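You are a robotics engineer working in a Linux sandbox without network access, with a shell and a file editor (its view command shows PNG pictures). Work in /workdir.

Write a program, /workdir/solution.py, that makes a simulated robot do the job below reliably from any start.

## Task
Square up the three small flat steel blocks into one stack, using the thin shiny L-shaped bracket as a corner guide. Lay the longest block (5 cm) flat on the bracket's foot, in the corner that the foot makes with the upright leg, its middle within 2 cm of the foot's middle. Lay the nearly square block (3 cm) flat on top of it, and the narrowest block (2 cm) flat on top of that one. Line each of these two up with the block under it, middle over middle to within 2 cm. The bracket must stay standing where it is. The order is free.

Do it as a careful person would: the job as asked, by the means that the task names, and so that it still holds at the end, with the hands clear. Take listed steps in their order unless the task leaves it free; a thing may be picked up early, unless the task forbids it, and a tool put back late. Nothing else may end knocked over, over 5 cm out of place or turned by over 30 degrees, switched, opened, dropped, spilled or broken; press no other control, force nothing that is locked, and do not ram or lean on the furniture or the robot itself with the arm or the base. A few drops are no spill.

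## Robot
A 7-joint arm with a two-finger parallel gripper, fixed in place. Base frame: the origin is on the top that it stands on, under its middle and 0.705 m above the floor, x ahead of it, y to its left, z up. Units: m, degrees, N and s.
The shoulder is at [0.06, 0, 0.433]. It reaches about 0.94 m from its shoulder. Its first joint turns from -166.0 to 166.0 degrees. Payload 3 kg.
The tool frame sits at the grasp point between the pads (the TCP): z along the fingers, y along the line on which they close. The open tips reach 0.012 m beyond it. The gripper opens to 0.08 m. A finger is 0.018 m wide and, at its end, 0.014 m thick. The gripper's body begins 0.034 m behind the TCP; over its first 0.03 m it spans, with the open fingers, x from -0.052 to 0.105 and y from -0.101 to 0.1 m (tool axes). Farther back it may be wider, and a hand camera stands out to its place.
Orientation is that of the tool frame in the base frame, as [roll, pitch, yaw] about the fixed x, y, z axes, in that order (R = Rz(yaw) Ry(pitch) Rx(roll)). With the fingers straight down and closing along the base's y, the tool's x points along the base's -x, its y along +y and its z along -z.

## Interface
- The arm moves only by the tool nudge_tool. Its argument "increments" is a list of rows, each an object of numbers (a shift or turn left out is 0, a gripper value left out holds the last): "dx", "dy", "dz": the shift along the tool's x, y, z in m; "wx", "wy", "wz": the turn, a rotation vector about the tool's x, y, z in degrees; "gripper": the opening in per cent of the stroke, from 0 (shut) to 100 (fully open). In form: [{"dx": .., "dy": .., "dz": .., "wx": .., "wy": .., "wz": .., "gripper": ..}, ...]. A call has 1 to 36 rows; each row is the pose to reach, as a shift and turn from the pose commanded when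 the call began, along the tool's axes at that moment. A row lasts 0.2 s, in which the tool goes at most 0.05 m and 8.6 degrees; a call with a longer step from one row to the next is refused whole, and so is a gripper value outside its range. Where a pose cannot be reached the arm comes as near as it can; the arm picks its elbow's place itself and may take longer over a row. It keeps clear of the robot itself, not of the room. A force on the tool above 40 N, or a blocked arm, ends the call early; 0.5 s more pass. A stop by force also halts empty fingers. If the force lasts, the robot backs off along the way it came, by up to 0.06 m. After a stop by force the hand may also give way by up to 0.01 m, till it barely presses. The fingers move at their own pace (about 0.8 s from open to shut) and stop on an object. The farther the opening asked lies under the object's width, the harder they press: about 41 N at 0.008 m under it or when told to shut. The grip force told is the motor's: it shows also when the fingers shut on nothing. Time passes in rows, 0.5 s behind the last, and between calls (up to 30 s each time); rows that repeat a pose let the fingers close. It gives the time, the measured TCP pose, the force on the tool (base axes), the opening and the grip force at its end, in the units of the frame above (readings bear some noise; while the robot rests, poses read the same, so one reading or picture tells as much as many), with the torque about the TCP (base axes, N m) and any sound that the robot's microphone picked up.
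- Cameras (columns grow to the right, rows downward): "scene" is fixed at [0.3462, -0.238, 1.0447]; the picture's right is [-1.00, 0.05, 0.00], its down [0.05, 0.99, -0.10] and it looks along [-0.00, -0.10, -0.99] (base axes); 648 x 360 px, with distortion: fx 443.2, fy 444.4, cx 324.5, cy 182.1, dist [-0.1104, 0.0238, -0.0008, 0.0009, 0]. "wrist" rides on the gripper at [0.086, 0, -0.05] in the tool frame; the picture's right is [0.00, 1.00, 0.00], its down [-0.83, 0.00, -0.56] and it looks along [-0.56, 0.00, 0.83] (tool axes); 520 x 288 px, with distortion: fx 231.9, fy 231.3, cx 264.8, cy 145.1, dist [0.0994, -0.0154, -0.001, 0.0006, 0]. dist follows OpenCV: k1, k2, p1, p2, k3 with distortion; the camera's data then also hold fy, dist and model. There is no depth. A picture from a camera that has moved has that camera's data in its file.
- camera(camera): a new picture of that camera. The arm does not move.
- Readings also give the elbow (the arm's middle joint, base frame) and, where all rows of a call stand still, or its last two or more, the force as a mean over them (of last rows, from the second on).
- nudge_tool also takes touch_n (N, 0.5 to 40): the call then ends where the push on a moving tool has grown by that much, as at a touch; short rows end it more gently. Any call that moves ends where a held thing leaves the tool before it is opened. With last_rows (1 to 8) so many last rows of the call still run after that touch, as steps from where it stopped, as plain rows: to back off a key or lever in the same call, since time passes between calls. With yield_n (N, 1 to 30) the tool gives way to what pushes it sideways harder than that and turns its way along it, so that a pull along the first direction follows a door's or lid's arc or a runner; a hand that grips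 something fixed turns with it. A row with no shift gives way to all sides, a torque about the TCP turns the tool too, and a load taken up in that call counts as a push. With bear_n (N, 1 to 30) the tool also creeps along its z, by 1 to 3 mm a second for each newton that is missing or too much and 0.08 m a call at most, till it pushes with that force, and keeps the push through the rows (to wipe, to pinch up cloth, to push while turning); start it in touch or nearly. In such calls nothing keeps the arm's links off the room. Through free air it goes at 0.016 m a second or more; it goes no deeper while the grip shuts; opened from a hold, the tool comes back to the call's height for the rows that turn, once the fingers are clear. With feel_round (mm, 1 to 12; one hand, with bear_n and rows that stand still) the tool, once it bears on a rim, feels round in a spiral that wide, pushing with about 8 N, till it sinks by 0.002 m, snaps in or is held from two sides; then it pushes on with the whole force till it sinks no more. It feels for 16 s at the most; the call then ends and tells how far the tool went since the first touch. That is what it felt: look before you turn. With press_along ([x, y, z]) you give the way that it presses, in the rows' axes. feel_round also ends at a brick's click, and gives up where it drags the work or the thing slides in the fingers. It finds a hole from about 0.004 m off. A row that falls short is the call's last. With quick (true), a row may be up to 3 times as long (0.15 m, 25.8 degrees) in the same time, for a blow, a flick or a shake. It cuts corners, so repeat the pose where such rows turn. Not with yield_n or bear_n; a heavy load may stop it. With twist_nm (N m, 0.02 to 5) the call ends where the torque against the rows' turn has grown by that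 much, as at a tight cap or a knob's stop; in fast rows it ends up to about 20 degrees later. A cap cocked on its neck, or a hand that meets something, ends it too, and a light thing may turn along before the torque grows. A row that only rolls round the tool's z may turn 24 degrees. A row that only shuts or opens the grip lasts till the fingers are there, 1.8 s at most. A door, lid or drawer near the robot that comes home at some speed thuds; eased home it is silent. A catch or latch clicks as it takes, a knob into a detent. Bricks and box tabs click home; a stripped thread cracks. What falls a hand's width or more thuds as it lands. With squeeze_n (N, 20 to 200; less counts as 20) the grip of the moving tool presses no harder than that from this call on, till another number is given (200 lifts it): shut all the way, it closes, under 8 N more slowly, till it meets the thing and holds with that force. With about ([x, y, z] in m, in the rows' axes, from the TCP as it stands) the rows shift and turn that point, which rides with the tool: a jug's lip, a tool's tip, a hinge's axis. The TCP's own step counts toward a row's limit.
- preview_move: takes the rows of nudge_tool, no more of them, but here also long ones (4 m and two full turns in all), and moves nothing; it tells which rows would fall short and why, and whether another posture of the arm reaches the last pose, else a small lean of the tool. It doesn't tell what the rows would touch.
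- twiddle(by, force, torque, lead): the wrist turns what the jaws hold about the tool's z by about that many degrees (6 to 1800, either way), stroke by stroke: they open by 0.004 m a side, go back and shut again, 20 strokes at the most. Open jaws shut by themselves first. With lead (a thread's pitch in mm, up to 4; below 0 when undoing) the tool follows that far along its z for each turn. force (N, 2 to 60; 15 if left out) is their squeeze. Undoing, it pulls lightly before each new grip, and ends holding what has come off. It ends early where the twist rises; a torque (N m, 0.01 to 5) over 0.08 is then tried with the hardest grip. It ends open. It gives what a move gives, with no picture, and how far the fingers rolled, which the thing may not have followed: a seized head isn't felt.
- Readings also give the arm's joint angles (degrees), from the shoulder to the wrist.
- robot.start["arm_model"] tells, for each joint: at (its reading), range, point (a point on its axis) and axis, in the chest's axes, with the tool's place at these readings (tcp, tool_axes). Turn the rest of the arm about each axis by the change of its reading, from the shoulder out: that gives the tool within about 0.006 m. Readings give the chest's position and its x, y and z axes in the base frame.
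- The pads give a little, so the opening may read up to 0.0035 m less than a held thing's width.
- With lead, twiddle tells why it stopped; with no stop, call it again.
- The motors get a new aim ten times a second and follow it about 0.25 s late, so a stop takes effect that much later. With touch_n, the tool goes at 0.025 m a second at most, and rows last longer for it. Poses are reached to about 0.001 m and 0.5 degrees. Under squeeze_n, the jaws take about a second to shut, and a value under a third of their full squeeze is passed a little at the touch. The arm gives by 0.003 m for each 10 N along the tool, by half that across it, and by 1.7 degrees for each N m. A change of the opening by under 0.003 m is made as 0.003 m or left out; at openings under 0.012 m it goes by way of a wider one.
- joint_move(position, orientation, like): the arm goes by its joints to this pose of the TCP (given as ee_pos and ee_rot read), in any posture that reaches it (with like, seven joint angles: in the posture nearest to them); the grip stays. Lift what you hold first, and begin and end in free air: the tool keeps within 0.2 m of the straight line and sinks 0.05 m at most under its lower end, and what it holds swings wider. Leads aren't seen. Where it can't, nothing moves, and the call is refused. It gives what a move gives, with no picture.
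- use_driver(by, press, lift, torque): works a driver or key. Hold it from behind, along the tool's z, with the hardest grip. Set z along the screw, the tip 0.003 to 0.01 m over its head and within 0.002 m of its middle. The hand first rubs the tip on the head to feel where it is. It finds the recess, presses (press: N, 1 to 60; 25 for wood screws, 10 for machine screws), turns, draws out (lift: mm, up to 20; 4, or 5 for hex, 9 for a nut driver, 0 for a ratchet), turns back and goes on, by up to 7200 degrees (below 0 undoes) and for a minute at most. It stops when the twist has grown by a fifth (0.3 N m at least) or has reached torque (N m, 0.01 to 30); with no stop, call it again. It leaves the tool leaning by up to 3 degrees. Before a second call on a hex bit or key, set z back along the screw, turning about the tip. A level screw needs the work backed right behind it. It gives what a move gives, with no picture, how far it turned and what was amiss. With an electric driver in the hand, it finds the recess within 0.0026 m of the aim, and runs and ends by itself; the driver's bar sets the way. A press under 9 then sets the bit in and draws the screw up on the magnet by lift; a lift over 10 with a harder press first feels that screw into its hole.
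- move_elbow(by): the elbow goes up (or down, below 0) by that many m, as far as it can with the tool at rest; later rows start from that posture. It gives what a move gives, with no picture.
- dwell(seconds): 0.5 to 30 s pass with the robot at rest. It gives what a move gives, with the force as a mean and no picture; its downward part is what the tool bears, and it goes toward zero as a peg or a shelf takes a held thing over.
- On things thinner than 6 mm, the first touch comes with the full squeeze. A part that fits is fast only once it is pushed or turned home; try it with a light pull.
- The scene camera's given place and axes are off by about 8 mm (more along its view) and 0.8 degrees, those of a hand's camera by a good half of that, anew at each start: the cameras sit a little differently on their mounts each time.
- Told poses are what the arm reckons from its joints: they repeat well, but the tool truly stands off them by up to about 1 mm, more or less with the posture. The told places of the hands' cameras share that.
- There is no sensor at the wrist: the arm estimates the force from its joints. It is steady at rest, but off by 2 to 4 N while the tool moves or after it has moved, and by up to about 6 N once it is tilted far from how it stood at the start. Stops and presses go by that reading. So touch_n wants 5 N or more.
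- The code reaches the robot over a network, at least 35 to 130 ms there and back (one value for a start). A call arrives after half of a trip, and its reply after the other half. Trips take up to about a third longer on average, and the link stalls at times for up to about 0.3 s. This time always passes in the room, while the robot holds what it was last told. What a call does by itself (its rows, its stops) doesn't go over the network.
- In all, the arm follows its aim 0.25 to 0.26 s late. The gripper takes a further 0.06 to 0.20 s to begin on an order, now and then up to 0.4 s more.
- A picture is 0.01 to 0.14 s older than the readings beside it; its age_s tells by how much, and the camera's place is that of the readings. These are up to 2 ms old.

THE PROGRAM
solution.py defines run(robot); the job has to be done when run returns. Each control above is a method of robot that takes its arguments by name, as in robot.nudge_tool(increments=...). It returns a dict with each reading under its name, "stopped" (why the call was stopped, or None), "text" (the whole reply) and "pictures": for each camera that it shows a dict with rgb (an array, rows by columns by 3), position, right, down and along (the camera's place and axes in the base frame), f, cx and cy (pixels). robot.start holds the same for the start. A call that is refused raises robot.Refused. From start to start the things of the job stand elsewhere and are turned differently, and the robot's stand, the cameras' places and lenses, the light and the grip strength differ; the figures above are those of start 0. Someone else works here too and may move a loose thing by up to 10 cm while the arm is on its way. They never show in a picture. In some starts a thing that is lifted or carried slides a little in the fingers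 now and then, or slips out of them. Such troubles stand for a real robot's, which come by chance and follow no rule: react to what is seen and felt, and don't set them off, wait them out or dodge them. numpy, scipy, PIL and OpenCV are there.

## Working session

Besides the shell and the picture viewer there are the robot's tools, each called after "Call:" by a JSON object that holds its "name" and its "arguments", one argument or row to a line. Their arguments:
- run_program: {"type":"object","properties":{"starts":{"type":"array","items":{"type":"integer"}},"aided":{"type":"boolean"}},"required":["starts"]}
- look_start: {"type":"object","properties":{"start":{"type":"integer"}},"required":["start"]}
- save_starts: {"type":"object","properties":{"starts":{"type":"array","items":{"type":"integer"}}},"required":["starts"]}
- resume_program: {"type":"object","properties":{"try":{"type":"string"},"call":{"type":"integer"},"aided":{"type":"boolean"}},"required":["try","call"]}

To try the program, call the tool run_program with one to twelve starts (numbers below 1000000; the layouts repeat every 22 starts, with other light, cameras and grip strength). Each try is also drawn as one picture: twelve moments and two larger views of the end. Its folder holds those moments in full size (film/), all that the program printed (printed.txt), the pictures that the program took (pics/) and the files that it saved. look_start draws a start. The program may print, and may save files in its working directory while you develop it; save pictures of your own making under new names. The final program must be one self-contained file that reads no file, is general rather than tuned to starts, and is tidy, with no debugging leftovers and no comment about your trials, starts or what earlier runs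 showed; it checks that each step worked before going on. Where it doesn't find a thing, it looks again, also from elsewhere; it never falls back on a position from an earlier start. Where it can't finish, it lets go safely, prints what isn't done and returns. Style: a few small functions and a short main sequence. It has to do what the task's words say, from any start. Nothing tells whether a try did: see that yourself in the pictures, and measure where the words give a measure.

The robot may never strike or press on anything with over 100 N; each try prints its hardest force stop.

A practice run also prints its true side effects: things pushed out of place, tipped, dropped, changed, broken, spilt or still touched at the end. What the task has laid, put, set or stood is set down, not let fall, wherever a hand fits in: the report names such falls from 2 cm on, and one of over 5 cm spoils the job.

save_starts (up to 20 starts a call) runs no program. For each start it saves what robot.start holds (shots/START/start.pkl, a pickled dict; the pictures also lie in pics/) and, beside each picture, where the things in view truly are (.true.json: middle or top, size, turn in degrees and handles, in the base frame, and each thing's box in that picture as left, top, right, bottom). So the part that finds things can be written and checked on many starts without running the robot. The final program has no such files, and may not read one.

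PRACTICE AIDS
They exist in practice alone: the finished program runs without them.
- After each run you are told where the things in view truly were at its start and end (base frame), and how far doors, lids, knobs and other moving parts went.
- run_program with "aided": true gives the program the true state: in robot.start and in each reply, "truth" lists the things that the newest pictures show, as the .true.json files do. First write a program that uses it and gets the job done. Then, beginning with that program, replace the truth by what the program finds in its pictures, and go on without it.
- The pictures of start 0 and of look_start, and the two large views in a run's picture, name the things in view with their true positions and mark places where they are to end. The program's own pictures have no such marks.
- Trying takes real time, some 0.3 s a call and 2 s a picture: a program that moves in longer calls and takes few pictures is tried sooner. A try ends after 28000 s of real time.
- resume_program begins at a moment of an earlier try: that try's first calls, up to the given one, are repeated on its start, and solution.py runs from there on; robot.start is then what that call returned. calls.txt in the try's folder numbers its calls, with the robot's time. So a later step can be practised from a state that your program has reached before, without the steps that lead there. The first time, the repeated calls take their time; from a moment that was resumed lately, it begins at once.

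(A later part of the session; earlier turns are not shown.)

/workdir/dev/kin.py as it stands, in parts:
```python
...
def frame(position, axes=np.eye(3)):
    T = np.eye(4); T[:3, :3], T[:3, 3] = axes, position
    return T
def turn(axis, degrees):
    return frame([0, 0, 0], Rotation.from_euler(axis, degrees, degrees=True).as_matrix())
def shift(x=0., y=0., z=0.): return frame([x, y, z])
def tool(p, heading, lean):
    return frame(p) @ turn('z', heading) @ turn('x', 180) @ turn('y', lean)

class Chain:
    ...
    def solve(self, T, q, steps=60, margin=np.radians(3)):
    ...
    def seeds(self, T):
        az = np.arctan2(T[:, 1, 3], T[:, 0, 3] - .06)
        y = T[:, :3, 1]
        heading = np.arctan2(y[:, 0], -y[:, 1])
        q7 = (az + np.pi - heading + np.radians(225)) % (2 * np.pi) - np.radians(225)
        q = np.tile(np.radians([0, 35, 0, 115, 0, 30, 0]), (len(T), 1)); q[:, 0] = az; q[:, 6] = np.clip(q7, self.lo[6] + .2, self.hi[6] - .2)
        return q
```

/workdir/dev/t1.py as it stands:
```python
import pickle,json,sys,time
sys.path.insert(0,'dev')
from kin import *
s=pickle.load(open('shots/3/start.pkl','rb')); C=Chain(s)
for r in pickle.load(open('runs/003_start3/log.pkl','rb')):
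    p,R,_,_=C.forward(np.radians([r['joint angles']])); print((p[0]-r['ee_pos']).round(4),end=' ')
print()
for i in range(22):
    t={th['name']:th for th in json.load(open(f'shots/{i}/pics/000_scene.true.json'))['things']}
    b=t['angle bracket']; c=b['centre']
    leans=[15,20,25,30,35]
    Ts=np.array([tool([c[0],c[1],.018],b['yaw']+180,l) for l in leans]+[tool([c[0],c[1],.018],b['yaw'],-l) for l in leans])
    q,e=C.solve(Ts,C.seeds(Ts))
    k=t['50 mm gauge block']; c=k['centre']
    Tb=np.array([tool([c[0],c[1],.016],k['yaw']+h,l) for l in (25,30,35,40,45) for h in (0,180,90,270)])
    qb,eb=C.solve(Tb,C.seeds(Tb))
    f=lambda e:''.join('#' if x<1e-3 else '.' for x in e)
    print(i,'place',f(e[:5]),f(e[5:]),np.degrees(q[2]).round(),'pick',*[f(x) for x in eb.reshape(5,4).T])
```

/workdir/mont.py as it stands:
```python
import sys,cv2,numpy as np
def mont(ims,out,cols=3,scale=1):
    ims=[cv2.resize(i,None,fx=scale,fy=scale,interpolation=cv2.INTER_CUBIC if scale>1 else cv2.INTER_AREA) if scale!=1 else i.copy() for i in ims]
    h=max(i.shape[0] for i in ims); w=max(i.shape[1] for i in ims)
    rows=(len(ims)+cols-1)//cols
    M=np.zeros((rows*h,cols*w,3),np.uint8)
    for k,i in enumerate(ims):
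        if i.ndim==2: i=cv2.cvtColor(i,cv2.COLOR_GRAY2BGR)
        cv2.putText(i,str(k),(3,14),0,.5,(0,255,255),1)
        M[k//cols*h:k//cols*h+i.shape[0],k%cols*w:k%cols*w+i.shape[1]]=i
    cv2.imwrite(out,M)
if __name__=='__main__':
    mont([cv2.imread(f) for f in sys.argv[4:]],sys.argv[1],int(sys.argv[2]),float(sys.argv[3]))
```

```bash
cd /workdir; python3 -c "
import pickle
l=pickle.load(open('runs/003_start3/log.pkl','rb'))
print(l[0].keys())"; sed -i '5,7d' dev/t1.py; python3 dev/t1.py
```

```text
dict_keys(['stopped', 'text', 'taken', 'truth', 'pictures'])
0 place ##### ##### [-63.  65.  19.  88.  18.  24.  84.] pick ..... ..... ..... .....
1 place ##### ##### [ 21.  64. -21.  94. -16.  18. -91.] pick ##### ..... ..... #####
2 place ##### ##### [  29.   55.  -25.  136.   13.  -16. -119.] pick ##### ..... ..... #####
3 place ##### ##### [   7.   57.  -11.  116.    6.  -16. -160.] pick ##### ##### ##... #####
4 place ##### ##### [  15.   66.  -18.   91.   -7.    6. -128.] pick ##### ####. ##### #####
5 place ##### ##### [ 23.  70. -14.  73. -19.  38. -77.] pick ..... ##### ##### #....
6 place ###.. ###.. [  19.   53.  -13.  134.    6.  -28. -154.] pick ##### ..... ..... #####
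7 place ##### ##### [ 16.  63.  -3.  82.  -6.  59. -15.] pick ##### ..... #.... #####
8 place ##### ##### [ 66.  65. -16.  84. -19.  34. -71.] pick ..... ..... ..... #####
9 place ##### ##### [ 10.  55.  -7.  99. -11.  47. -26.] pick ..... ##### ..... #####
10 place ##### ##### [ 22.  68. -11.  75. -17.  48. -57.] pick ..... ..... ..... #####
11 place ##### ##### [-57.  48.  29. 149.  -2.   1.  60.] pick ##### ##### ####. .....
12 place ##### ##### [ 37.  53. -20. 113. -19.  24. -55.] pick ##### ##### ##### ####.
13 place ##### ##### [ -21.   70.   23.   89.  -31.    6. -199.] pick ###.. ..... ..... .....
14 place ##### ##### [  -2.   60.   -6.  106.    2.  -10. -169.] pick ##### ##... ##### #####
15 place ##### ##### [ 15.  45.  -2. 121.  -3.  38.  -5.] pick ..... ..... ..... .....
16 place ##### ##### [-108.   53.   24.  153.  -16.  -23.  100.] pick ..... ..... .#### .....
17 place ##### ##### [-42.  52.  31. 137.   0.   1.  75.] pick .#### ..... ..... .....
18 place ####. ####. [  14.   55.  -13.  125.    9.  -20. -155.] pick ..... ..... ..... .....
19 place ##### ##### [  -1.   72.    9.   78.   -5.    7. -194.] pick ##### ##### ##### ##...
20 place ##### ##### [-90.  53.  29. 127.  10.  10.  68.] pick ####. ##### ##### .....
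21 place ##### ##### [  5.  56.  -3.  96.  -5.  52. -11.] pick ##### ##### ####. .....
```

```bash
cd /workdir; cat dev/kin.py > solution.py; cat >> solution.py <<'E'
import pickle
def pose(r): return frame(r['ee_pos'], Rotation.from_euler('xyz', r['ee_rot'], degrees=True).as_matrix())
class Arm:
    def __init__(s,robot): s.robot=robot; s.last=robot.start; s.C=Chain(robot.start)
    def jump(s,T):
        q,e=s.C.solve(T[None],s.C.seeds(T[None]))
        s.last=s.robot.joint_move(position=T[:3,3].tolist(),orientation=Rotation.from_matrix(T[:3,:3]).as_euler('xyz',degrees=True).tolist(),like=np.degrees(q[0]).tolist())
        print('jump',e.round(4),np.degrees(q[0]).round(1),s.last['joint angles'],(pose(s.last)[:3,3]-T[:3,3]).round(4),s.last['stopped'])
    def line(s,T,step=.03,grip=None,hold=0,**kw):
        D=np.linalg.inv(pose(s.last))@T; w=Rotation.from_matrix(D[:3,:3]).as_rotvec(degrees=True); d=D[:3,3]
        n=int(max(1,np.ceil(max(np.linalg.norm(d)/step,np.linalg.norm(w)/7))))
        rows=[dict(zip(('dx','dy','dz','wx','wy','wz'),map(float,np.r_[d,w]*min(k/n,1)))) for k in range(1,n+1+hold)]
        if grip is not None: rows[0]['gripper']=grip
        s.last=s.robot.nudge_tool(increments=rows,**kw)
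        E=np.linalg.inv(T)@pose(s.last)
        print('line',s.last['t'],s.last['ee_pos'],(pose(s.last)[:3,3]-T[:3,3]).round(4),Rotation.from_matrix(E[:3,:3]).as_rotvec(degrees=True).round(2),s.last['ft_force'],s.last['width'],s.last['joint angles'],s.last['stopped'])
    def grip(s,g,**kw):
        s.last=s.robot.nudge_tool(increments=[{'gripper':g}],**kw); print('grip',s.last['text'])
def run(robot):
    A=Arm(robot); log=[]
    t={th['name']:th for th in robot.start['truth']}
    A.grip(30)
    for hd,lean in [(180,0),(180,30),(180,50),(180,60),(180,70),(0,-25),(0,-30),(0,-35),(0,-45)]:
        T=tool([.37,.03,.1],hd,lean)
        try: A.jump(T)
        except robot.Refused as e: print(hd,lean,e); continue
        A.line(shift(z=-.095)@T,step=.003,touch_n=6)
        print('PROBE',hd,lean,A.last['ee_pos'],A.last['ee_rot'],A.last['ft_torque'])
        A.line(T)
    k=t['50 mm gauge block']; b=t['angle bracket']
    G=tool([*k['centre'][:2],.0158],k['yaw']+180,25)
    A.jump(shift(z=.1)@G); A.grip(70)
    def pic():
        r=robot.camera(camera='wrist'); r.update({k:v for k,v in A.last.items() if k not in r}); log.append(r)
    pic()
    A.line(shift(z=.04)@G); pic()
    A.line(G,step=.004,touch_n=6); pic()
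    A.grip(0); pic()
    A.line(shift(z=.08)@G); pic()
    P=frame([*b['centre'][:2],0])@turn('z',b['yaw'])@tool([0,0,.0158+.003],180,25)
    A.line(shift(z=.08)@P); pic()
    A.line(shift(z=.03)@P); pic()
    A.line(shift(z=-.004)@P,step=.002,touch_n=6); pic()
    print(A.last['text'],P[:3,3])
    A.grip(60); pic()
    A.line(shift(z=.08)@P); pic()
    print(log[-1]['truth'])
    pickle.dump(log,open('log.pkl','wb'))
E
```

```text
(no output)
```

Call:
{"name": "run_program", "arguments": {
  "starts": [4],
  "aided": true
}}

```text
start 4: the program ran to its end; ended at 107 s after 49 calls; force stops 2, the hardest at 40 N; side effects: none; picture: runs/004_start4/film.png
truly, at the start (base frame, m): 50 mm gauge block middle [0.59, -0.111, 0.005], turned -155.0 degrees; angle bracket middle [0.768, -0.022, 0.03], turned 145.0 degrees; 30 mm gauge block middle [0.617, -0.046, 0.005], turned 19.0 degrees; 20 mm gauge block middle [0.335, -0.063, 0.005], turned 98.0 degrees
truly, at the end (base frame, m): 50 mm gauge block middle [0.564, -0.05, 0.005], turned -153.0 degrees; angle bracket middle [0.768, -0.023, 0.03], turned 145.0 degrees; 20 mm gauge block middle [0.335, -0.063, 0.005], turned 98.0 degrees; turntable switch middle [0.786, 0.208, 0.039], slid to 0.0 (shut 0.0, open 0.018); primed door hinge half middle [0.91, 0.22, 0.029], turned 20.0 degrees; scanning turntable middle [0.72, 0.315, 0.015], turned 0.0 degrees; turntable plate middle [0.72, 0.33, 0.037], turned to 0.0 degrees (shut 0.0, open 360.0); cast bearing flange middle [0.92, 0.36, 0.025], turned 0.0 degrees
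truly, parts that move: lens shutter slides from 0 (shut) to 34 (open) mm: 0 at the start, 0 to 0 on the way, 0 at the end; turntable switch slides from 0 (shut) to 18 (open) mm: 0 at the start, 0 to 0 on the way, 0 at the end; turntable plate turns from 0 (shut) to 360 (open) degrees: 0 at the start, 0 to 0 on the way, 0 at the end
e
t: 103.6
ee_pos: [0.7691, -0.0225, 0.0175]
ee_rot: [180.0, -25.4, -34.9]
ft_force: [-3.9, -1.2, 4.3]
ft_torque: [-0.02, -0.24, 0.2]
width: 0.0
grasp_force: 26.8
joint angles: [16.5, 67.1, -19.4, 90.9, -3.5, 5.2, -130.2]
elbow: [0.3759, 0.0651, 0.4848]
joints allow a turn about the tool's z of: [290.0, -120.0]
chest position: [0.0, -0.0, 0.4331]
chest axes: [[1.0, 0.0, 0.0001], [0.0, 1.0, 0.0], [-0.0001, 0.0, 1.0]]
stops so far: 2, the hardest at 40 N [ 0.768  -0.022   0.0188]
grip t: 105.6
ee_pos: [0.7691, -0.0223, 0.0175]
ee_rot: [180.0, -25.5, -34.9]
ft_force: [-3.2, -0.8, -0.1]
mean force: [-3.11, -0.79, 0.06]
ft_torque: [0.01, -0.29, 0.19]
width: 0.0478
grasp_force: 0.1
joint angles: [16.6, 67.0, -19.5, 90.9, -3.5, 5.1, -130.1]
elbow: [0.3759, 0.0651, 0.4848]
joints allow a turn about the tool's z of: [290.0, -120.0]
chest position: [0.0, -0.0, 0.4331]
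chest axes: [[1.0, 0.0, 0.0], [0.0, 1.0, 0.0], [0.0, 0.0, 1.0]]
stops so far: 2, the hardest at 40 N
line 106.9 [0.7676, -0.0221, 0.0957] [-0.0004 -0.0001 -0.0031] [ 0.04 -0.3  -0.09] [-1.1, -2.3, -1.0] 0.0478 [16.5, 54.9, -19.1, 99.1, -6.0, 8.9, -131.4] None
[{'name': '50 mm gauge block', 'centre': [0.564, -0.05, 0.005], 'size': [0.05, 0.035, 0.009], 'yaw': -153.0, 'tilt': 0, 'foot_top_z': [0.0, 0.009]}, {'name': 'angle bracket', 'centre': [0.768, -0.023, 0.03], 'size': [0.06, 0.04, 0.06], 'yaw': 145.0, 'tilt': 0, 'foot_top_z': [0.0, 0.06]}, {'name': '30 mm gauge block', 'centre': [0.617, -0.046, 0.005], 'size': [0.03, 0.035, 0.009], 'yaw': 19.0, 'tilt': 0, 'foot_top_z': [0.0, 0.009]}, {'name': '20 mm gauge block', 'centre': [0.335, -0.063, 0.005], 'size': [0.02, 0.035, 0.009], 'yaw': 98.0, 'tilt': 0, 'foot_top_z': [0.0, 0.009]}, {'name': 'turntable switch', 'centre': [0.786, 0.208, 0.039], 'handles': [[0.786, 0.208, 0.04]], 'moves': 'slides', 'axis': [1.0, 0.0, 0.0], 'now': 0.0, 'shut_open': [0.0, 0.018]}, {'name': 'primed door hinge half', 'centre': [0.91, 0.22, 0.029], 'size': [0.08, 0.069, 0.057], 'yaw': 20.0, 'tilt': 0, 'foot_top_z': [0.0, 0.057]}, {'name': 'scanning turntable', 'centre': [0.72, 0.315, 0.015], 'size': [0.22, 0.25, 0.03], 'yaw': 0.0, 'tilt': 0, 'foot_top_z': [0.0, 0.03]}, {'name': 'turntable plate', 'centre': [0.72, 0.33, 0.037], 'moves': 'turns', 'axis': [0.0, 0.0, 1.0], 'pivot': [0.72, 0.33, 0.037], 'now': 0.0, 'shut_open': [0.0, 360.0]}, {'name': 'cast bearing flange', 'centre': [0.92, 0.36, 0.025], 'size': [0.08, 0.08, 0.05], 'yaw': 0.0, 'tilt': 0, 'foot_top_z': [0.0, 0.05]}]
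```

```bash
cd /workdir; grep -E "^(jump|line|PROBE|[0-9])" runs/004_start4/printed.txt | cut -c1-330; python3 mont.py /tmp/a.png 3 1 runs/004_start4/pics/*wrist.png
```

```text
jump [0.] [  5.5  21.    0.  166.3  -0.   -7.2   5.6] [5.5, 21.0, 1.0, 166.3, 3.6, -7.2, 2.9] [-0.0002  0.0004  0.0001] None
line 9.8 [0.3699, 0.0301, 0.0124] [-0.0001  0.0001  0.0074] [ 0.   0.1 -0. ] [-1.5, -0.2, -0.1] 0.0238 [4.5, 42.8, 1.5, 156.9, 2.9, -19.6, 2.9] stopped in row 31: the force on the tool passed its limit at 40 N (the readings are from after the stop); the commanded pose is now the measured one
PROBE 180 0 [0.3699, 0.0301, 0.0124] [-180.0, -0.1, -180.0] [-0.01, -0.12, 0.22]
line 11.0 [0.3695, 0.0298, 0.1005] [-0.0005 -0.0002  0.0005] [ 0.  -0.1 -0. ] [-1.8, -0.1, -2.0] 0.0238 [5.1, 20.9, 1.3, 166.4, 3.4, -7.4, 2.9] None
jump [0.] [  3.4  23.2   1.2 148.3   3.   38.5   1.8] [3.7, 23.1, 1.0, 148.5, 2.9, 38.3, 1.9] [-0.0003  0.0003  0.0003] None
line 19.6 [0.3699, 0.0302, 0.0153] [-0.0001  0.0002  0.0103] [-0.05  0.2  -0.26] [0.1, -1.0, 0.7] 0.0238 [3.3, 39.6, 1.3, 141.7, 3.2, 28.9, 1.1] stopped in row 30: the force on the tool changed by as much as was asked; the commanded pose now lies on the row's line, as far along as the tool got
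PROBE 180 30 [0.3699, 0.0302, 0.0153] [179.8, -30.2, -179.7] [-0.05, -0.18, 0.1]
line 20.8 [0.3694, 0.0293, 0.1007] [-0.0006 -0.0007  0.0007] [-0.15 -0.2   0.43] [-0.6, -1.0, -1.5] 0.0238 [3.2, 23.0, 1.2, 148.6, 3.1, 38.2, 2.0] None
jump [0.] [  2.9  32.9   0.9 133.2   2.8  63.9   1.5] [2.7, 32.8, 1.2, 133.3, 2.7, 63.7, 1.5] [0.0003 0.0005 0.    ] None
line 28.9 [0.3697, 0.0293, 0.0149] [-0.0003 -0.0007  0.0099] [-0.22 -0.1  -0.06] [1.0, -1.5, 0.3] 0.0238 [2.5, 47.1, 1.1, 126.6, 2.7, 56.2, 1.1] stopped in row 30: the force on the tool changed by as much as was asked; the commanded pose now lies on the row's line, as far along as the tool got
PROBE 180 50 [0.3697, 0.0293, 0.0149] [179.7, -49.9, -179.9] [-0.06, -0.02, 0.25]
line 30.1 [0.3703, 0.0303, 0.1005] [0.0003 0.0003 0.0005] [-0.03  0.1   0.19] [-0.2, -0.6, -1.9] 0.0238 [2.7, 32.9, 1.2, 133.2, 2.7, 64.0, 1.8] None
jump [0.] [  2.7  39.    0.9 125.3   2.7  75.7   1.5] [2.3, 38.9, 1.2, 125.4, 2.6, 75.7, 1.6] [ 0.0002 -0.0002  0.0005] None
line 37.5 [0.37, 0.0304, 0.0224] [0.     0.0004 0.0174] [-0.1 -0.1 -0. ] [0.8, -1.3, -0.1] 0.0238 [2.5, 51.3, 1.1, 118.8, 2.5, 69.8, 1.5] stopped in row 28: the force on the tool changed by as much as was asked; the commanded pose now lies on the row's line, as far along as the tool got
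PROBE 180 60 [0.37, 0.0304, 0.0224] [179.9, -59.9, -180.0] [-0.03, -0.12, 0.27]
line 38.7 [0.3693, 0.03, 0.0997] [-0.0007  0.     -0.0003] [-0.1 -0.2 -0. ] [0.2, -0.8, -0.1] 0.0238 [2.3, 38.8, 1.2, 125.6, 2.6, 75.4, 1.6] None
jump [0.] [  2.5  45.5   0.9 117.3   2.7  87.2   1.5] [2.1, 45.5, 1.2, 117.3, 2.5, 87.1, 1.7] [ 0.0008  0.     -0.0004] None
line 45.2 [0.3696, 0.03, 0.0334] [-0.0004  0.      0.0284] [-0.1 -0.1 -0. ] [1.5, -2.0, -0.2] 0.0238 [2.2, 55.7, 1.1, 111.2, 2.4, 82.8, 1.6] stopped in row 24: the force on the tool changed by as much as was asked; the commanded pose now lies on the row's line, as far along as the tool got
PROBE 180 70 [0.3696, 0.03, 0.0334] [179.9, -69.9, 180.0] [-0.11, 0.01, 0.11]
line 46.5 [0.37, 0.0301, 0.1009] [0.     0.0001 0.0009] [-0.1 -0.1 -0. ] [0.6, -1.0, -1.9] 0.0238 [2.0, 45.3, 1.3, 117.5, 2.5, 87.0, 1.7] None
jump [0.] [   3.5   21.5    1.3  151.9    2.9   31.6 -178. ] [-0.3, 21.6, 4.4, 151.8, 0.2, 31.6, -175.9] [-0.0001  0.0003  0.0004] None
line 58.1 [0.3703, 0.0298, 0.015] [ 0.0003 -0.0002  0.01  ] [-0.02 -0.1   0.18] [-2.1, -1.3, -0.2] 0.0238 [1.0, 38.7, 2.8, 145.1, -0.8, 21.3, -175.5] stopped in row 31: the force on the tool passed its limit at 40 N (the readings are from after the stop); the commanded pose is now the measured one
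PROBE 0 -25 [0.3703, 0.0298, 0.015] [179.9, 25.1, -0.2] [-0.01, -0.22, 0.01]
line 59.3 [0.3697, 0.0298, 0.0997] [-0.0003 -0.0002 -0.0003] [-0.02  0.1   0.18] [-0.5, -0.7, -0.8] 0.0238 [-1.3, 21.6, 5.2, 152.0, -0.6, 31.4, -175.3] None
jump [0.] [   3.4   23.2    1.2  148.4    2.9   38.4 -178.2] [5.0, 23.2, -0.2, 148.4, 4.2, 38.3, -178.9] [ 0.0002  0.0002 -0.0001] None
line 67.0 [0.3697, 0.0298, 0.0152] [-0.0003 -0.0002  0.0102] [-0.05  0.   -0.09] [0.0, -0.8, 0.3] 0.0238 [3.6, 39.5, 1.0, 141.8, 3.3, 28.6, -178.8] stopped in row 30: the force on the tool changed by as much as was asked; the commanded pose now lies on the row's line, as far along as the tool got
PROBE 0 -30 [0.3697, 0.0298, 0.0152] [180.0, 30.0, 0.1] [0.01, -0.22, 0.14]
line 68.2 [0.3696, 0.0298, 0.0998] [-0.0004 -0.0002 -0.0002] [-0.15  0.1  -0.09] [1.0, -1.6, -0.7] 0.0238 [2.5, 23.2, 1.9, 148.5, 2.2, 38.2, -177.7] None
jump [0.] [   3.3   25.2    1.1  144.7    2.9   45.  -178.3] [4.2, 25.2, 0.3, 144.9, 3.4, 44.7, -178.8] [ 0.      0.     -0.0002] None
line 75.9 [0.3697, 0.0296, 0.0153] [-0.0003 -0.0004  0.0103] [ 0.13 -0.3   0.33] [0.2, -1.2, 1.1] 0.0238 [3.9, 41.0, 0.6, 138.0, 3.8, 36.3, -179.0] stopped in row 31: the force on the tool changed by as much as was asked; the commanded pose now lies on the row's line, as far along as the tool got
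PROBE 0 -35 [0.3697, 0.0296, 0.0153] [179.9, 35.3, -0.4] [-0.02, -0.14, 0.16]
line 77.2 [0.3699, 0.0303, 0.1003] [-0.0001  0.0003  0.0003] [ 0.13  0.2  -0.25] [-0.5, -0.4, -0.2] 0.0238 [2.7, 25.1, 1.5, 144.9, 2.7, 44.8, -178.4] None
jump [0.] [   3.    30.1    1.   137.1    2.8   57.7 -178.4] [2.3, 30.1, 1.7, 137.2, 2.4, 57.6, -178.2] [0.0001 0.0007 0.0001] None
line 83.8 [0.3694, 0.0293, 0.033] [-0.0006 -0.0007  0.028 ] [0.24 0.   0.14] [1.0, -1.5, 0.5] 0.0238 [2.6, 41.6, 1.1, 132.3, 2.8, 51.0, -178.7] stopped in row 24: the force on the tool changed by as much as was asked; the commanded pose now lies on the row's line, as far along as the tool got
PROBE 0 -45 [0.3694, 0.0293, 0.033] [-179.9, 45.0, -0.2] [0.08, 0.03, 0.13]
line 85.0 [0.3711, 0.0301, 0.1001] [0.0011 0.0001 0.0001] [-0.3  0.  -0. ] [0.2, -0.7, -1.8] 0.0238 [2.1, 30.2, 1.9, 137.0, 1.9, 57.8, -177.7] None
jump [0.] [ -48.8   41.2   24.8  133.1  -38.7   -7.4 -197.6] [-49.3, 41.5, 24.6, 132.5, -43.2, -7.1, -193.9] [-0.0006  0.0004 -0.0001] None
line 89.8 [0.5906, -0.1115, 0.0568] [ 0.0006 -0.0005  0.001 ] [ 0.08  0.1  -0.18] [-2.5, -0.1, 1.5] 0.0557 [-40.7, 49.8, 15.7, 126.8, -43.4, -13.1, -193.4] None
line 92.7 [0.5902, -0.1103, 0.0149] [ 0.0002  0.0007 -0.0009] [-0.13  0.    0.27] [-2.8, -1.3, 2.3] 0.0557 [-34.5, 56.2, 9.0, 121.2, -48.4, -17.3, -186.4] None
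line 95.6 [0.5902, -0.1115, 0.0963] [ 0.0002 -0.0005  0.0005] [-0.16  0.   -0.09] [-1.8, -1.2, -0.5] 0.0 [-45.7, 44.5, 19.6, 128.7, -54.4, -9.1, -183.2] None
line 98.1 [0.7679, -0.0209, 0.0979] [-0.0001  0.0011 -0.0009] [ 0.06 -0.3   0.09] [-3.3, -1.7, 0.6] 0.0 [17.9, 55.0, -20.1, 99.3, -2.8, 9.1, -133.5] None
line 99.3 [0.7678, -0.0228, 0.0492] [-0.0002 -0.0008  0.0004] [ 0.04 -0.1  -0.09] [-3.1, -1.7, 0.8] 0.0 [16.7, 61.9, -19.3, 94.8, -3.3, 6.5, -131.8] None
line 103.6 [0.7691, -0.0225, 0.0175] [ 0.0011 -0.0005  0.0027] [ 0.04  0.4  -0.09] [-3.9, -1.2, 4.3] 0.0 [16.5, 67.1, -19.4, 90.9, -3.5, 5.2, -130.2] None
line 106.9 [0.7676, -0.0221, 0.0957] [-0.0004 -0.0001 -0.0031] [ 0.04 -0.3  -0.09] [-1.1, -2.3, -1.0] 0.0478 [16.5, 54.9, -19.1, 99.1, -6.0, 8.9, -131.4] None
```

View /tmp/a.png

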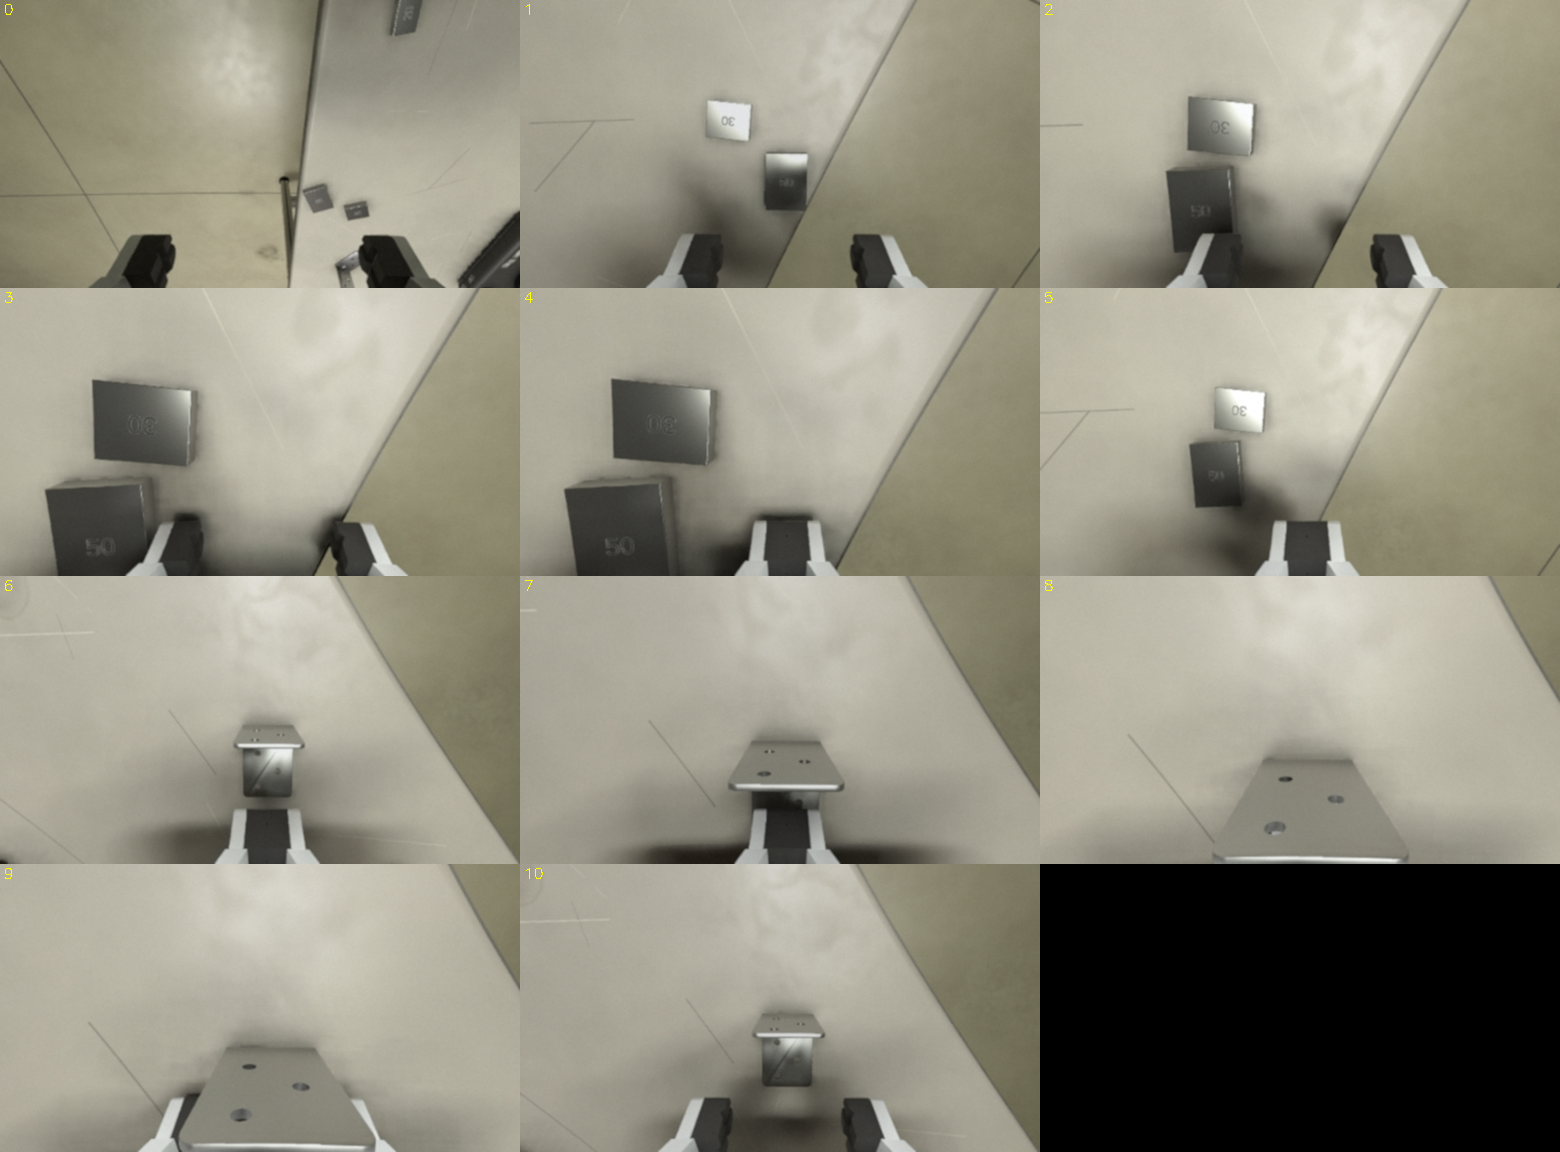

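```bash
cd /workdir; python3 - <<'E'
src=open('solution.py').read()
src=src[:src.index('def run(robot)')]+'''
def run(robot):
    A=Arm(robot); log=[]
    t={th['name']:th for th in robot.start['truth']}
    def pic(cam='wrist'):
        r=robot.camera(camera=cam); r.update({k:v for k,v in A.last.items() if k not in r}); log.append(r)
        t.update({th['name']:th for th in r['truth']})
        print('pic',len(log),[(th['name'][:5],th['centre'],th['yaw'],th['tilt']) for th in r['truth'] if 'gauge' in th['name'] or 'angle' in th['name']])
    for lvl,(name,side) in enumerate([('50 mm gauge block',1),('30 mm gauge block',1),('20 mm gauge block',1)]):
        b=t['angle bracket']
        for tries in range(3):
            k=t[name]
            Gs=np.array([tool([*k['centre'][:2],.0165],k['yaw']+h,25) for h in (0,180)])
            q,e=A.C.solve(Gs,A.C.seeds(Gs)); G=Gs[np.argmin(e+1e-5*abs(q[:,2]))]
            A.jump(shift(z=.1)@G); A.grip(70)
            pic()
            A.line(shift(z=.03)@G); pic()
            if t[name]['centre']==k['centre']: break
            A.line(shift(z=.1)@G)
        A.line(G,step=.004,touch_n=6); pic()
        A.grip(0); pic()
        A.line(shift(z=.09)@G); pic()
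        P=frame([*b['centre'][:2],0])@turn('z',b['yaw'])@tool([0,0,.0165+.003+.009*lvl],180,25)
        A.jump(shift(z=.09)@P); pic()
        A.line(shift(z=.03)@P); pic()
        A.line(shift(z=.015)@P)
        A.line(shift(z=-.004)@P,step=.001,touch_n=6); pic()
        print(A.last['text'],P[:3,3])
        A.grip(60); pic()
        A.line(shift(z=.09)@P); pic()
    A.jump(frame([*b['centre'][:2],0])@turn('z',b['yaw'])@tool([0,0.03,.09],90,0)); pic()
    A.jump(frame([*b['centre'][:2],0])@turn('z',b['yaw'])@tool([0.03,0,.09],0,0)); pic()
    pickle.dump(log,open('log.pkl','wb'))
'''
open('solution.py','w').write(src)
E
python3 - <<'E'
import pickle,numpy as np
from scipy.spatial.transform import Rotation as R
for i in range(0,40,2):
    s=pickle.load(open(f'/workdir/shots/{i}/start.pkl','rb')); w=s['pictures']['wrist']; Rt=R.from_euler('xyz',s['ee_rot'],degrees=True).as_matrix()
    print(i,(Rt.T@(w['position']-s['ee_pos'])).round(4),(Rt.T@w['along']).round(3),(Rt.T@w['right']).round(3),w['f'],w['cx'],w['cy'],w['dist'][:2],w['model'],s['pictures']['scene']['model'],w['rgb'].shape, s['arm_model']['point'][0], s['chest position'])
E
```

```text
0 [ 0.086  -0.0003 -0.0505] [-0.562  0.     0.827] [0. 1. 0.] 231.9 264.8 145.1 [ 0.0994 -0.0154] radial radial (288, 520, 3) [0.06, 0.0, 0.0] [-0.0002, -0.0, 0.433]
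2 [ 0.086  -0.0001 -0.0507] [-0.563  0.001  0.826] [-0.     1.    -0.002] 231.9 264.8 145.1 [ 0.0994 -0.0154] radial radial (288, 520, 3) [0.06, 0.0, 0.0] [-0.0, 0.0001, 0.433]
4 [ 0.086   0.0003 -0.0506] [-0.562  0.     0.827] [-0.001  1.    -0.001] 231.9 264.8 145.1 [ 0.0994 -0.0154] radial radial (288, 520, 3) [0.06, 0.0, 0.0] [0.0, -0.0, 0.4331]
6 [ 0.0861 -0.0001 -0.0507] [-0.562 -0.     0.827] [-0.001  1.    -0.   ] 231.9 264.8 145.1 [ 0.0994 -0.0154] radial radial (288, 520, 3) [0.06, 0.0, 0.0] [-0.0001, -0.0002, 0.433]
8 [ 0.0864  0.0003 -0.0506] [-0.56  -0.001  0.828] [-0.001  1.     0.001] 231.9 264.8 145.1 [ 0.0994 -0.0154] radial radial (288, 520, 3) [0.06, 0.0, 0.0] [0.0, -0.0, 0.433]
10 [ 0.0858 -0.0003 -0.0505] [-0.563  0.     0.826] [-0.     1.    -0.001] 231.9 264.8 145.1 [ 0.0994 -0.0154] radial radial (288, 520, 3) [0.06, 0.0, 0.0] [0.0, -0.0, 0.433]
12 [ 0.0857  0.0002 -0.0505] [-0.562 -0.001  0.827] [-0.001  1.     0.   ] 231.9 264.8 145.1 [ 0.0994 -0.0154] radial radial (288, 520, 3) [0.06, 0.0, 0.0] [0.0001, -0.0003, 0.4329]
14 [ 0.0866  0.0004 -0.0499] [-0.562 -0.001  0.827] [-0.001  1.     0.   ] 231.9 264.8 145.1 [ 0.0994 -0.0154] radial radial (288, 520, 3) [0.06, 0.0, 0.0] [-0.0001, -0.0001, 0.4331]
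16 [ 0.0858 -0.0002 -0.0503] [-0.563 -0.     0.826] [-0.002  1.    -0.001] 231.9 264.8 145.1 [ 0.0994 -0.0154] radial radial (288, 520, 3) [0.06, 0.0, 0.0] [0.0, 0.0, 0.433]
18 [ 0.0865  0.0002 -0.0504] [-0.563 -0.     0.827] [-0.001  1.    -0.   ] 231.9 264.8 145.1 [ 0.0994 -0.0154] radial radial (288, 520, 3) [0.06, 0.0, 0.0] [-0.0, -0.0, 0.4329]
20 [ 0.086  -0.0003 -0.0505] [-0.563 -0.001  0.827] [0.    1.    0.001] 231.9 264.8 145.1 [ 0.0994 -0.0154] radial radial (288, 520, 3) [0.06, 0.0, 0.0] [-0.0001, 0.0, 0.433]
22 [ 0.0863  0.0004 -0.0506] [-0.562 -0.     0.827] [-0.002  1.    -0.001] 231.9 264.8 145.1 [ 0.0994 -0.0154] radial radial (288, 520, 3) [0.06, 0.0, 0.0] [-0.0, -0.0001, 0.4332]
24 [ 0.0863 -0.0004 -0.0506] [-0.563 -0.001  0.826] [-0.     1.     0.001] 231.9 264.8 145.1 [ 0.0994 -0.0154] radial radial (288, 520, 3) [0.06, 0.0, 0.0] [0.0001, 0.0, 0.4329]
26 [ 0.0863 -0.     -0.05  ] [-0.561 -0.     0.828] [-0.001  1.    -0.   ] 231.9 264.8 145.1 [ 0.0994 -0.0154] radial radial (288, 520, 3) [0.06, 0.0, 0.0] [0.0, -0.0, 0.433]
28 [ 0.0861 -0.0001 -0.0506] [-0.562  0.     0.827] [ 0.001  1.    -0.   ] 231.9 264.8 145.1 [ 0.0994 -0.0154] radial radial (288, 520, 3) [0.06, 0.0, 0.0] [-0.0001, -0.0001, 0.4331]
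30 [ 0.0862 -0.0003 -0.0504] [-0.563 -0.002  0.827] [-0.001  1.     0.002] 231.9 264.8 145.1 [ 0.0994 -0.0154] radial radial (288, 520, 3) [0.06, 0.0, 0.0] [0.0002, 0.0001, 0.4329]
32 [ 0.0863 -0.0002 -0.0504] [-0.564 -0.002  0.826] [-0.001  1.     0.001] 231.9 264.8 145.1 [ 0.0994 -0.0154] radial radial (288, 520, 3) [0.06, 0.0, 0.0] [-0.0, -0.0001, 0.433]
34 [ 0.0859  0.0001 -0.0503] [-0.561  0.001  0.828] [ 0.001  1.    -0.   ] 231.9 264.8 145.1 [ 0.0994 -0.0154] radial radial (288, 520, 3) [0.06, 0.0, 0.0] [-0.0, 0.0, 0.4329]
36 [ 0.0858  0.0002 -0.0505] [-0.562 -0.     0.827] [-0.001  1.    -0.001] 231.9 264.8 145.1 [ 0.0994 -0.0154] radial radial (288, 520, 3) [0.06, 0.0, 0.0] [0.0001, 0.0001, 0.4331]
38 [ 0.0868 -0.0003 -0.0505] [-0.563  0.001  0.826] [ 0.     1.    -0.001] 231.9 264.8 145.1 [ 0.0994 -0.0154] radial radial (288, 520, 3) [0.06, 0.0, 0.0] [0.0001, -0.0, 0.4329]
```

Call:
{"name": "run_program", "arguments": {
  "starts": [12],
  "aided": true
}}

```text
start 12: the program ran to its end; ended at 62 s after 70 calls; force stops 0; side effects: angle bracket was pushed out of place; picture: runs/005_start12/film.png
truly, at the start (base frame, m): 50 mm gauge block middle [0.707, -0.02, 0.005], turned -129.0 degrees; angle bracket middle [0.597, 0.112, 0.03], turned 96.0 degrees; 30 mm gauge block middle [0.457, -0.067, 0.005], turned 47.0 degrees; 20 mm gauge block middle [0.631, -0.044, 0.005], turned -98.0 degrees
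truly, at the end (base frame, m): 50 mm gauge block middle [0.687, 0.014, 0.005], turned -118.0 degrees; angle bracket middle [0.571, 0.165, 0.03], turned 101.0 degrees; 30 mm gauge block middle [0.571, 0.165, 0.007], turned 101.0 degrees; 20 mm gauge block middle [0.571, 0.164, 0.016], turned -79.0 degrees; lens shutter middle [0.426, 0.307, 0.037], slid to 0.0 (shut 0.0, open 0.034); scanning turntable middle [0.77, 0.315, 0.015], turned 0.0 degrees; turntable plate middle [0.77, 0.33, 0.037], turned to 0.0 degrees (shut 0.0, open 360.0); turntable switch middle [0.836, 0.208, 0.039], slid to 0.0 (shut 0.0, open 0.018); red scanner panel middle [0.301, 0.32, 0.05], turned 0.0 degrees; scanner power key middle [0.261, 0.198, 0.07], slid to -0.0 (shut 0.0, open 0.002); scanner scan key middle [0.261, 0.238, 0.07], slid to -0.0 (shut 0.0, open 0.002); bright steel bracket middle [0.6, 0.56, 0.02], turned 0.0 degrees; battery latch middle [0.256, 0.405, 0.106], turned to 0.0 degrees (shut 0.0, open 90.0); battery pack middle [0.256, 0.425, 0.084], turned 0.0 degrees; primed door hinge half middle [0.96, 0.22, 0.029], turned 20.0 degrees; lab beaker middle [0.85, 0.52, 0.048], turned 0.0 degrees
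truly, parts that move: turntable switch slides from 0 (shut) to 18 (open) mm: 0 at the start, 0 to 0 on the way, 0 at the end; turntable plate turns from 0 (shut) to 360 (open) degrees: 0 at the start, 0 to 0 on the way, 0 at the end; lens shutter slides from 0 (shut) to 34 (open) mm: 0 at the start, 0 to 0 on the way, 0 at the end; scanner power key slides from 0 (shut) to 2 (open) mm: -0 at the start, -0 to -0 on the way, -0 at the end; scanner scan key slides from 0 (shut) to 2 (open) mm: -0 at the start, -0 to -0 on the way, -0 at the end; battery latch turns from 0 (shut) to 90 (open) degrees: 0 at the start, 0 to 0 on the way, 0 at the end
.0001 0.0004 0.0004] [-0.15  0.2  -0.54] [0.4, -0.5, -1.5] 0.0341 [35.5, 45.0, -13.3, 117.2, -32.1, 29.1, -46.4] None
line 54.9 [0.5713, 0.1651, 0.0339] [0.0003 0.0001 0.0004] [-0.06 -0.2  -0.09] [-0.5, 0.4, -0.8] 0.0341 [35.2, 47.8, -13.3, 115.8, -32.2, 27.4, -45.4] None
pic 28 [('50 mm', [0.687, 0.014, 0.005], -118.0, 0), ('angle', [0.571, 0.165, 0.03], 101.0, 0), ('30 mm', [0.571, 0.165, 0.007], 101.0, 0), ('20 mm', [0.571, 0.164, 0.021], -79.0, 0)]
t: 54.9
ee_pos: [0.5713, 0.1651, 0.0339]
ee_rot: [179.9, -24.8, -78.9]
ft_force: [-0.5, 0.4, -0.8]
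ft_torque: [0.1, -0.17, 0.06]
width: 0.0341
grasp_force: 33.7
joint angles: [35.2, 47.8, -13.3, 115.8, -32.2, 27.4, -45.4]
elbow: [0.3061, 0.151, 0.586]
joints allow a turn about the tool's z of: [220.0, -180.0]
chest position: [0.0001, -0.0003, 0.4329]
chest axes: [[1.0, 0.0, 0.0], [0.0, 1.0, 0.0], [0.0, 0.0, 1.0]] [0.571  0.165  0.0375]
grip t: 55.9
ee_pos: [0.5713, 0.1651, 0.0337]
ee_rot: [179.9, -24.8, -78.9]
ft_force: [-0.6, 0.5, -0.4]
mean force: [-0.58, 0.43, -0.48]
ft_torque: [0.07, -0.17, 0.07]
width: 0.048
grasp_force: 0.0
joint angles: [35.2, 47.9, -13.3, 115.8, -32.2, 27.4, -45.4]
elbow: [0.3059, 0.1511, 0.5848]
joints allow a turn about the tool's z of: [220.0, -180.0]
chest position: [0.0001, -0.0003, 0.4329]
chest axes: [[1.0, 0.0, 0.0], [0.0, 1.0, 0.0], [0.0, 0.0, 1.0]]
pic 29 [('50 mm', [0.687, 0.014, 0.005], -118.0, 0), ('angle', [0.571, 0.165, 0.03], 101.0, 0), ('30 mm', [0.571, 0.165, 0.007], 101.0, 0), ('20 mm', [0.571, 0.164, 0.016], -79.0, 0)]
line 57.3 [0.5702, 0.1649, 0.1271] [-0.0008 -0.0001 -0.0004] [ 0.03 -0.3   0.36] [1.0, 0.3, -2.6] 0.048 [34.7, 33.6, -12.4, 122.5, -31.5, 34.5, -48.9] None
pic 30 [('50 mm', [0.687, 0.014, 0.005], -118.0, 0), ('angle', [0.571, 0.165, 0.03], 101.0, 0), ('30 mm', [0.571, 0.165, 0.007], 101.0, 0), ('20 mm', [0.571, 0.164, 0.016], -79.0, 0)]
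jump [0.] [ 18.3  34.   -0.  131.8  -0.   14.3   7.3] [18.5, 34.0, -0.1, 131.7, 0.2, 14.5, 7.3] [ 0.0002  0.0002 -0.0005] None
pic 31 [('50 mm', [0.687, 0.014, 0.005], -118.0, 0), ('angle', [0.571, 0.165, 0.03], 101.0, 0), ('30 mm', [0.571, 0.165, 0.007], 101.0, 0), ('20 mm', [0.571, 0.164, 0.016], -79.0, 0)]
jump [0.] [ 21.   36.8   0.  125.1   0.   18.1 100. ] [22.8, 36.9, -1.4, 125.0, 2.0, 18.2, 98.7] [-0.0002 -0.0003 -0.0001] None
pic 32 [('50 mm', [0.687, 0.014, 0.005], -118.0, 0), ('angle', [0.571, 0.165, 0.03], 101.0, 0), ('30 mm', [0.571, 0.165, 0.007], 101.0, 0), ('20 mm', [0.571, 0.164, 0.016], -79.0, 0)]
```

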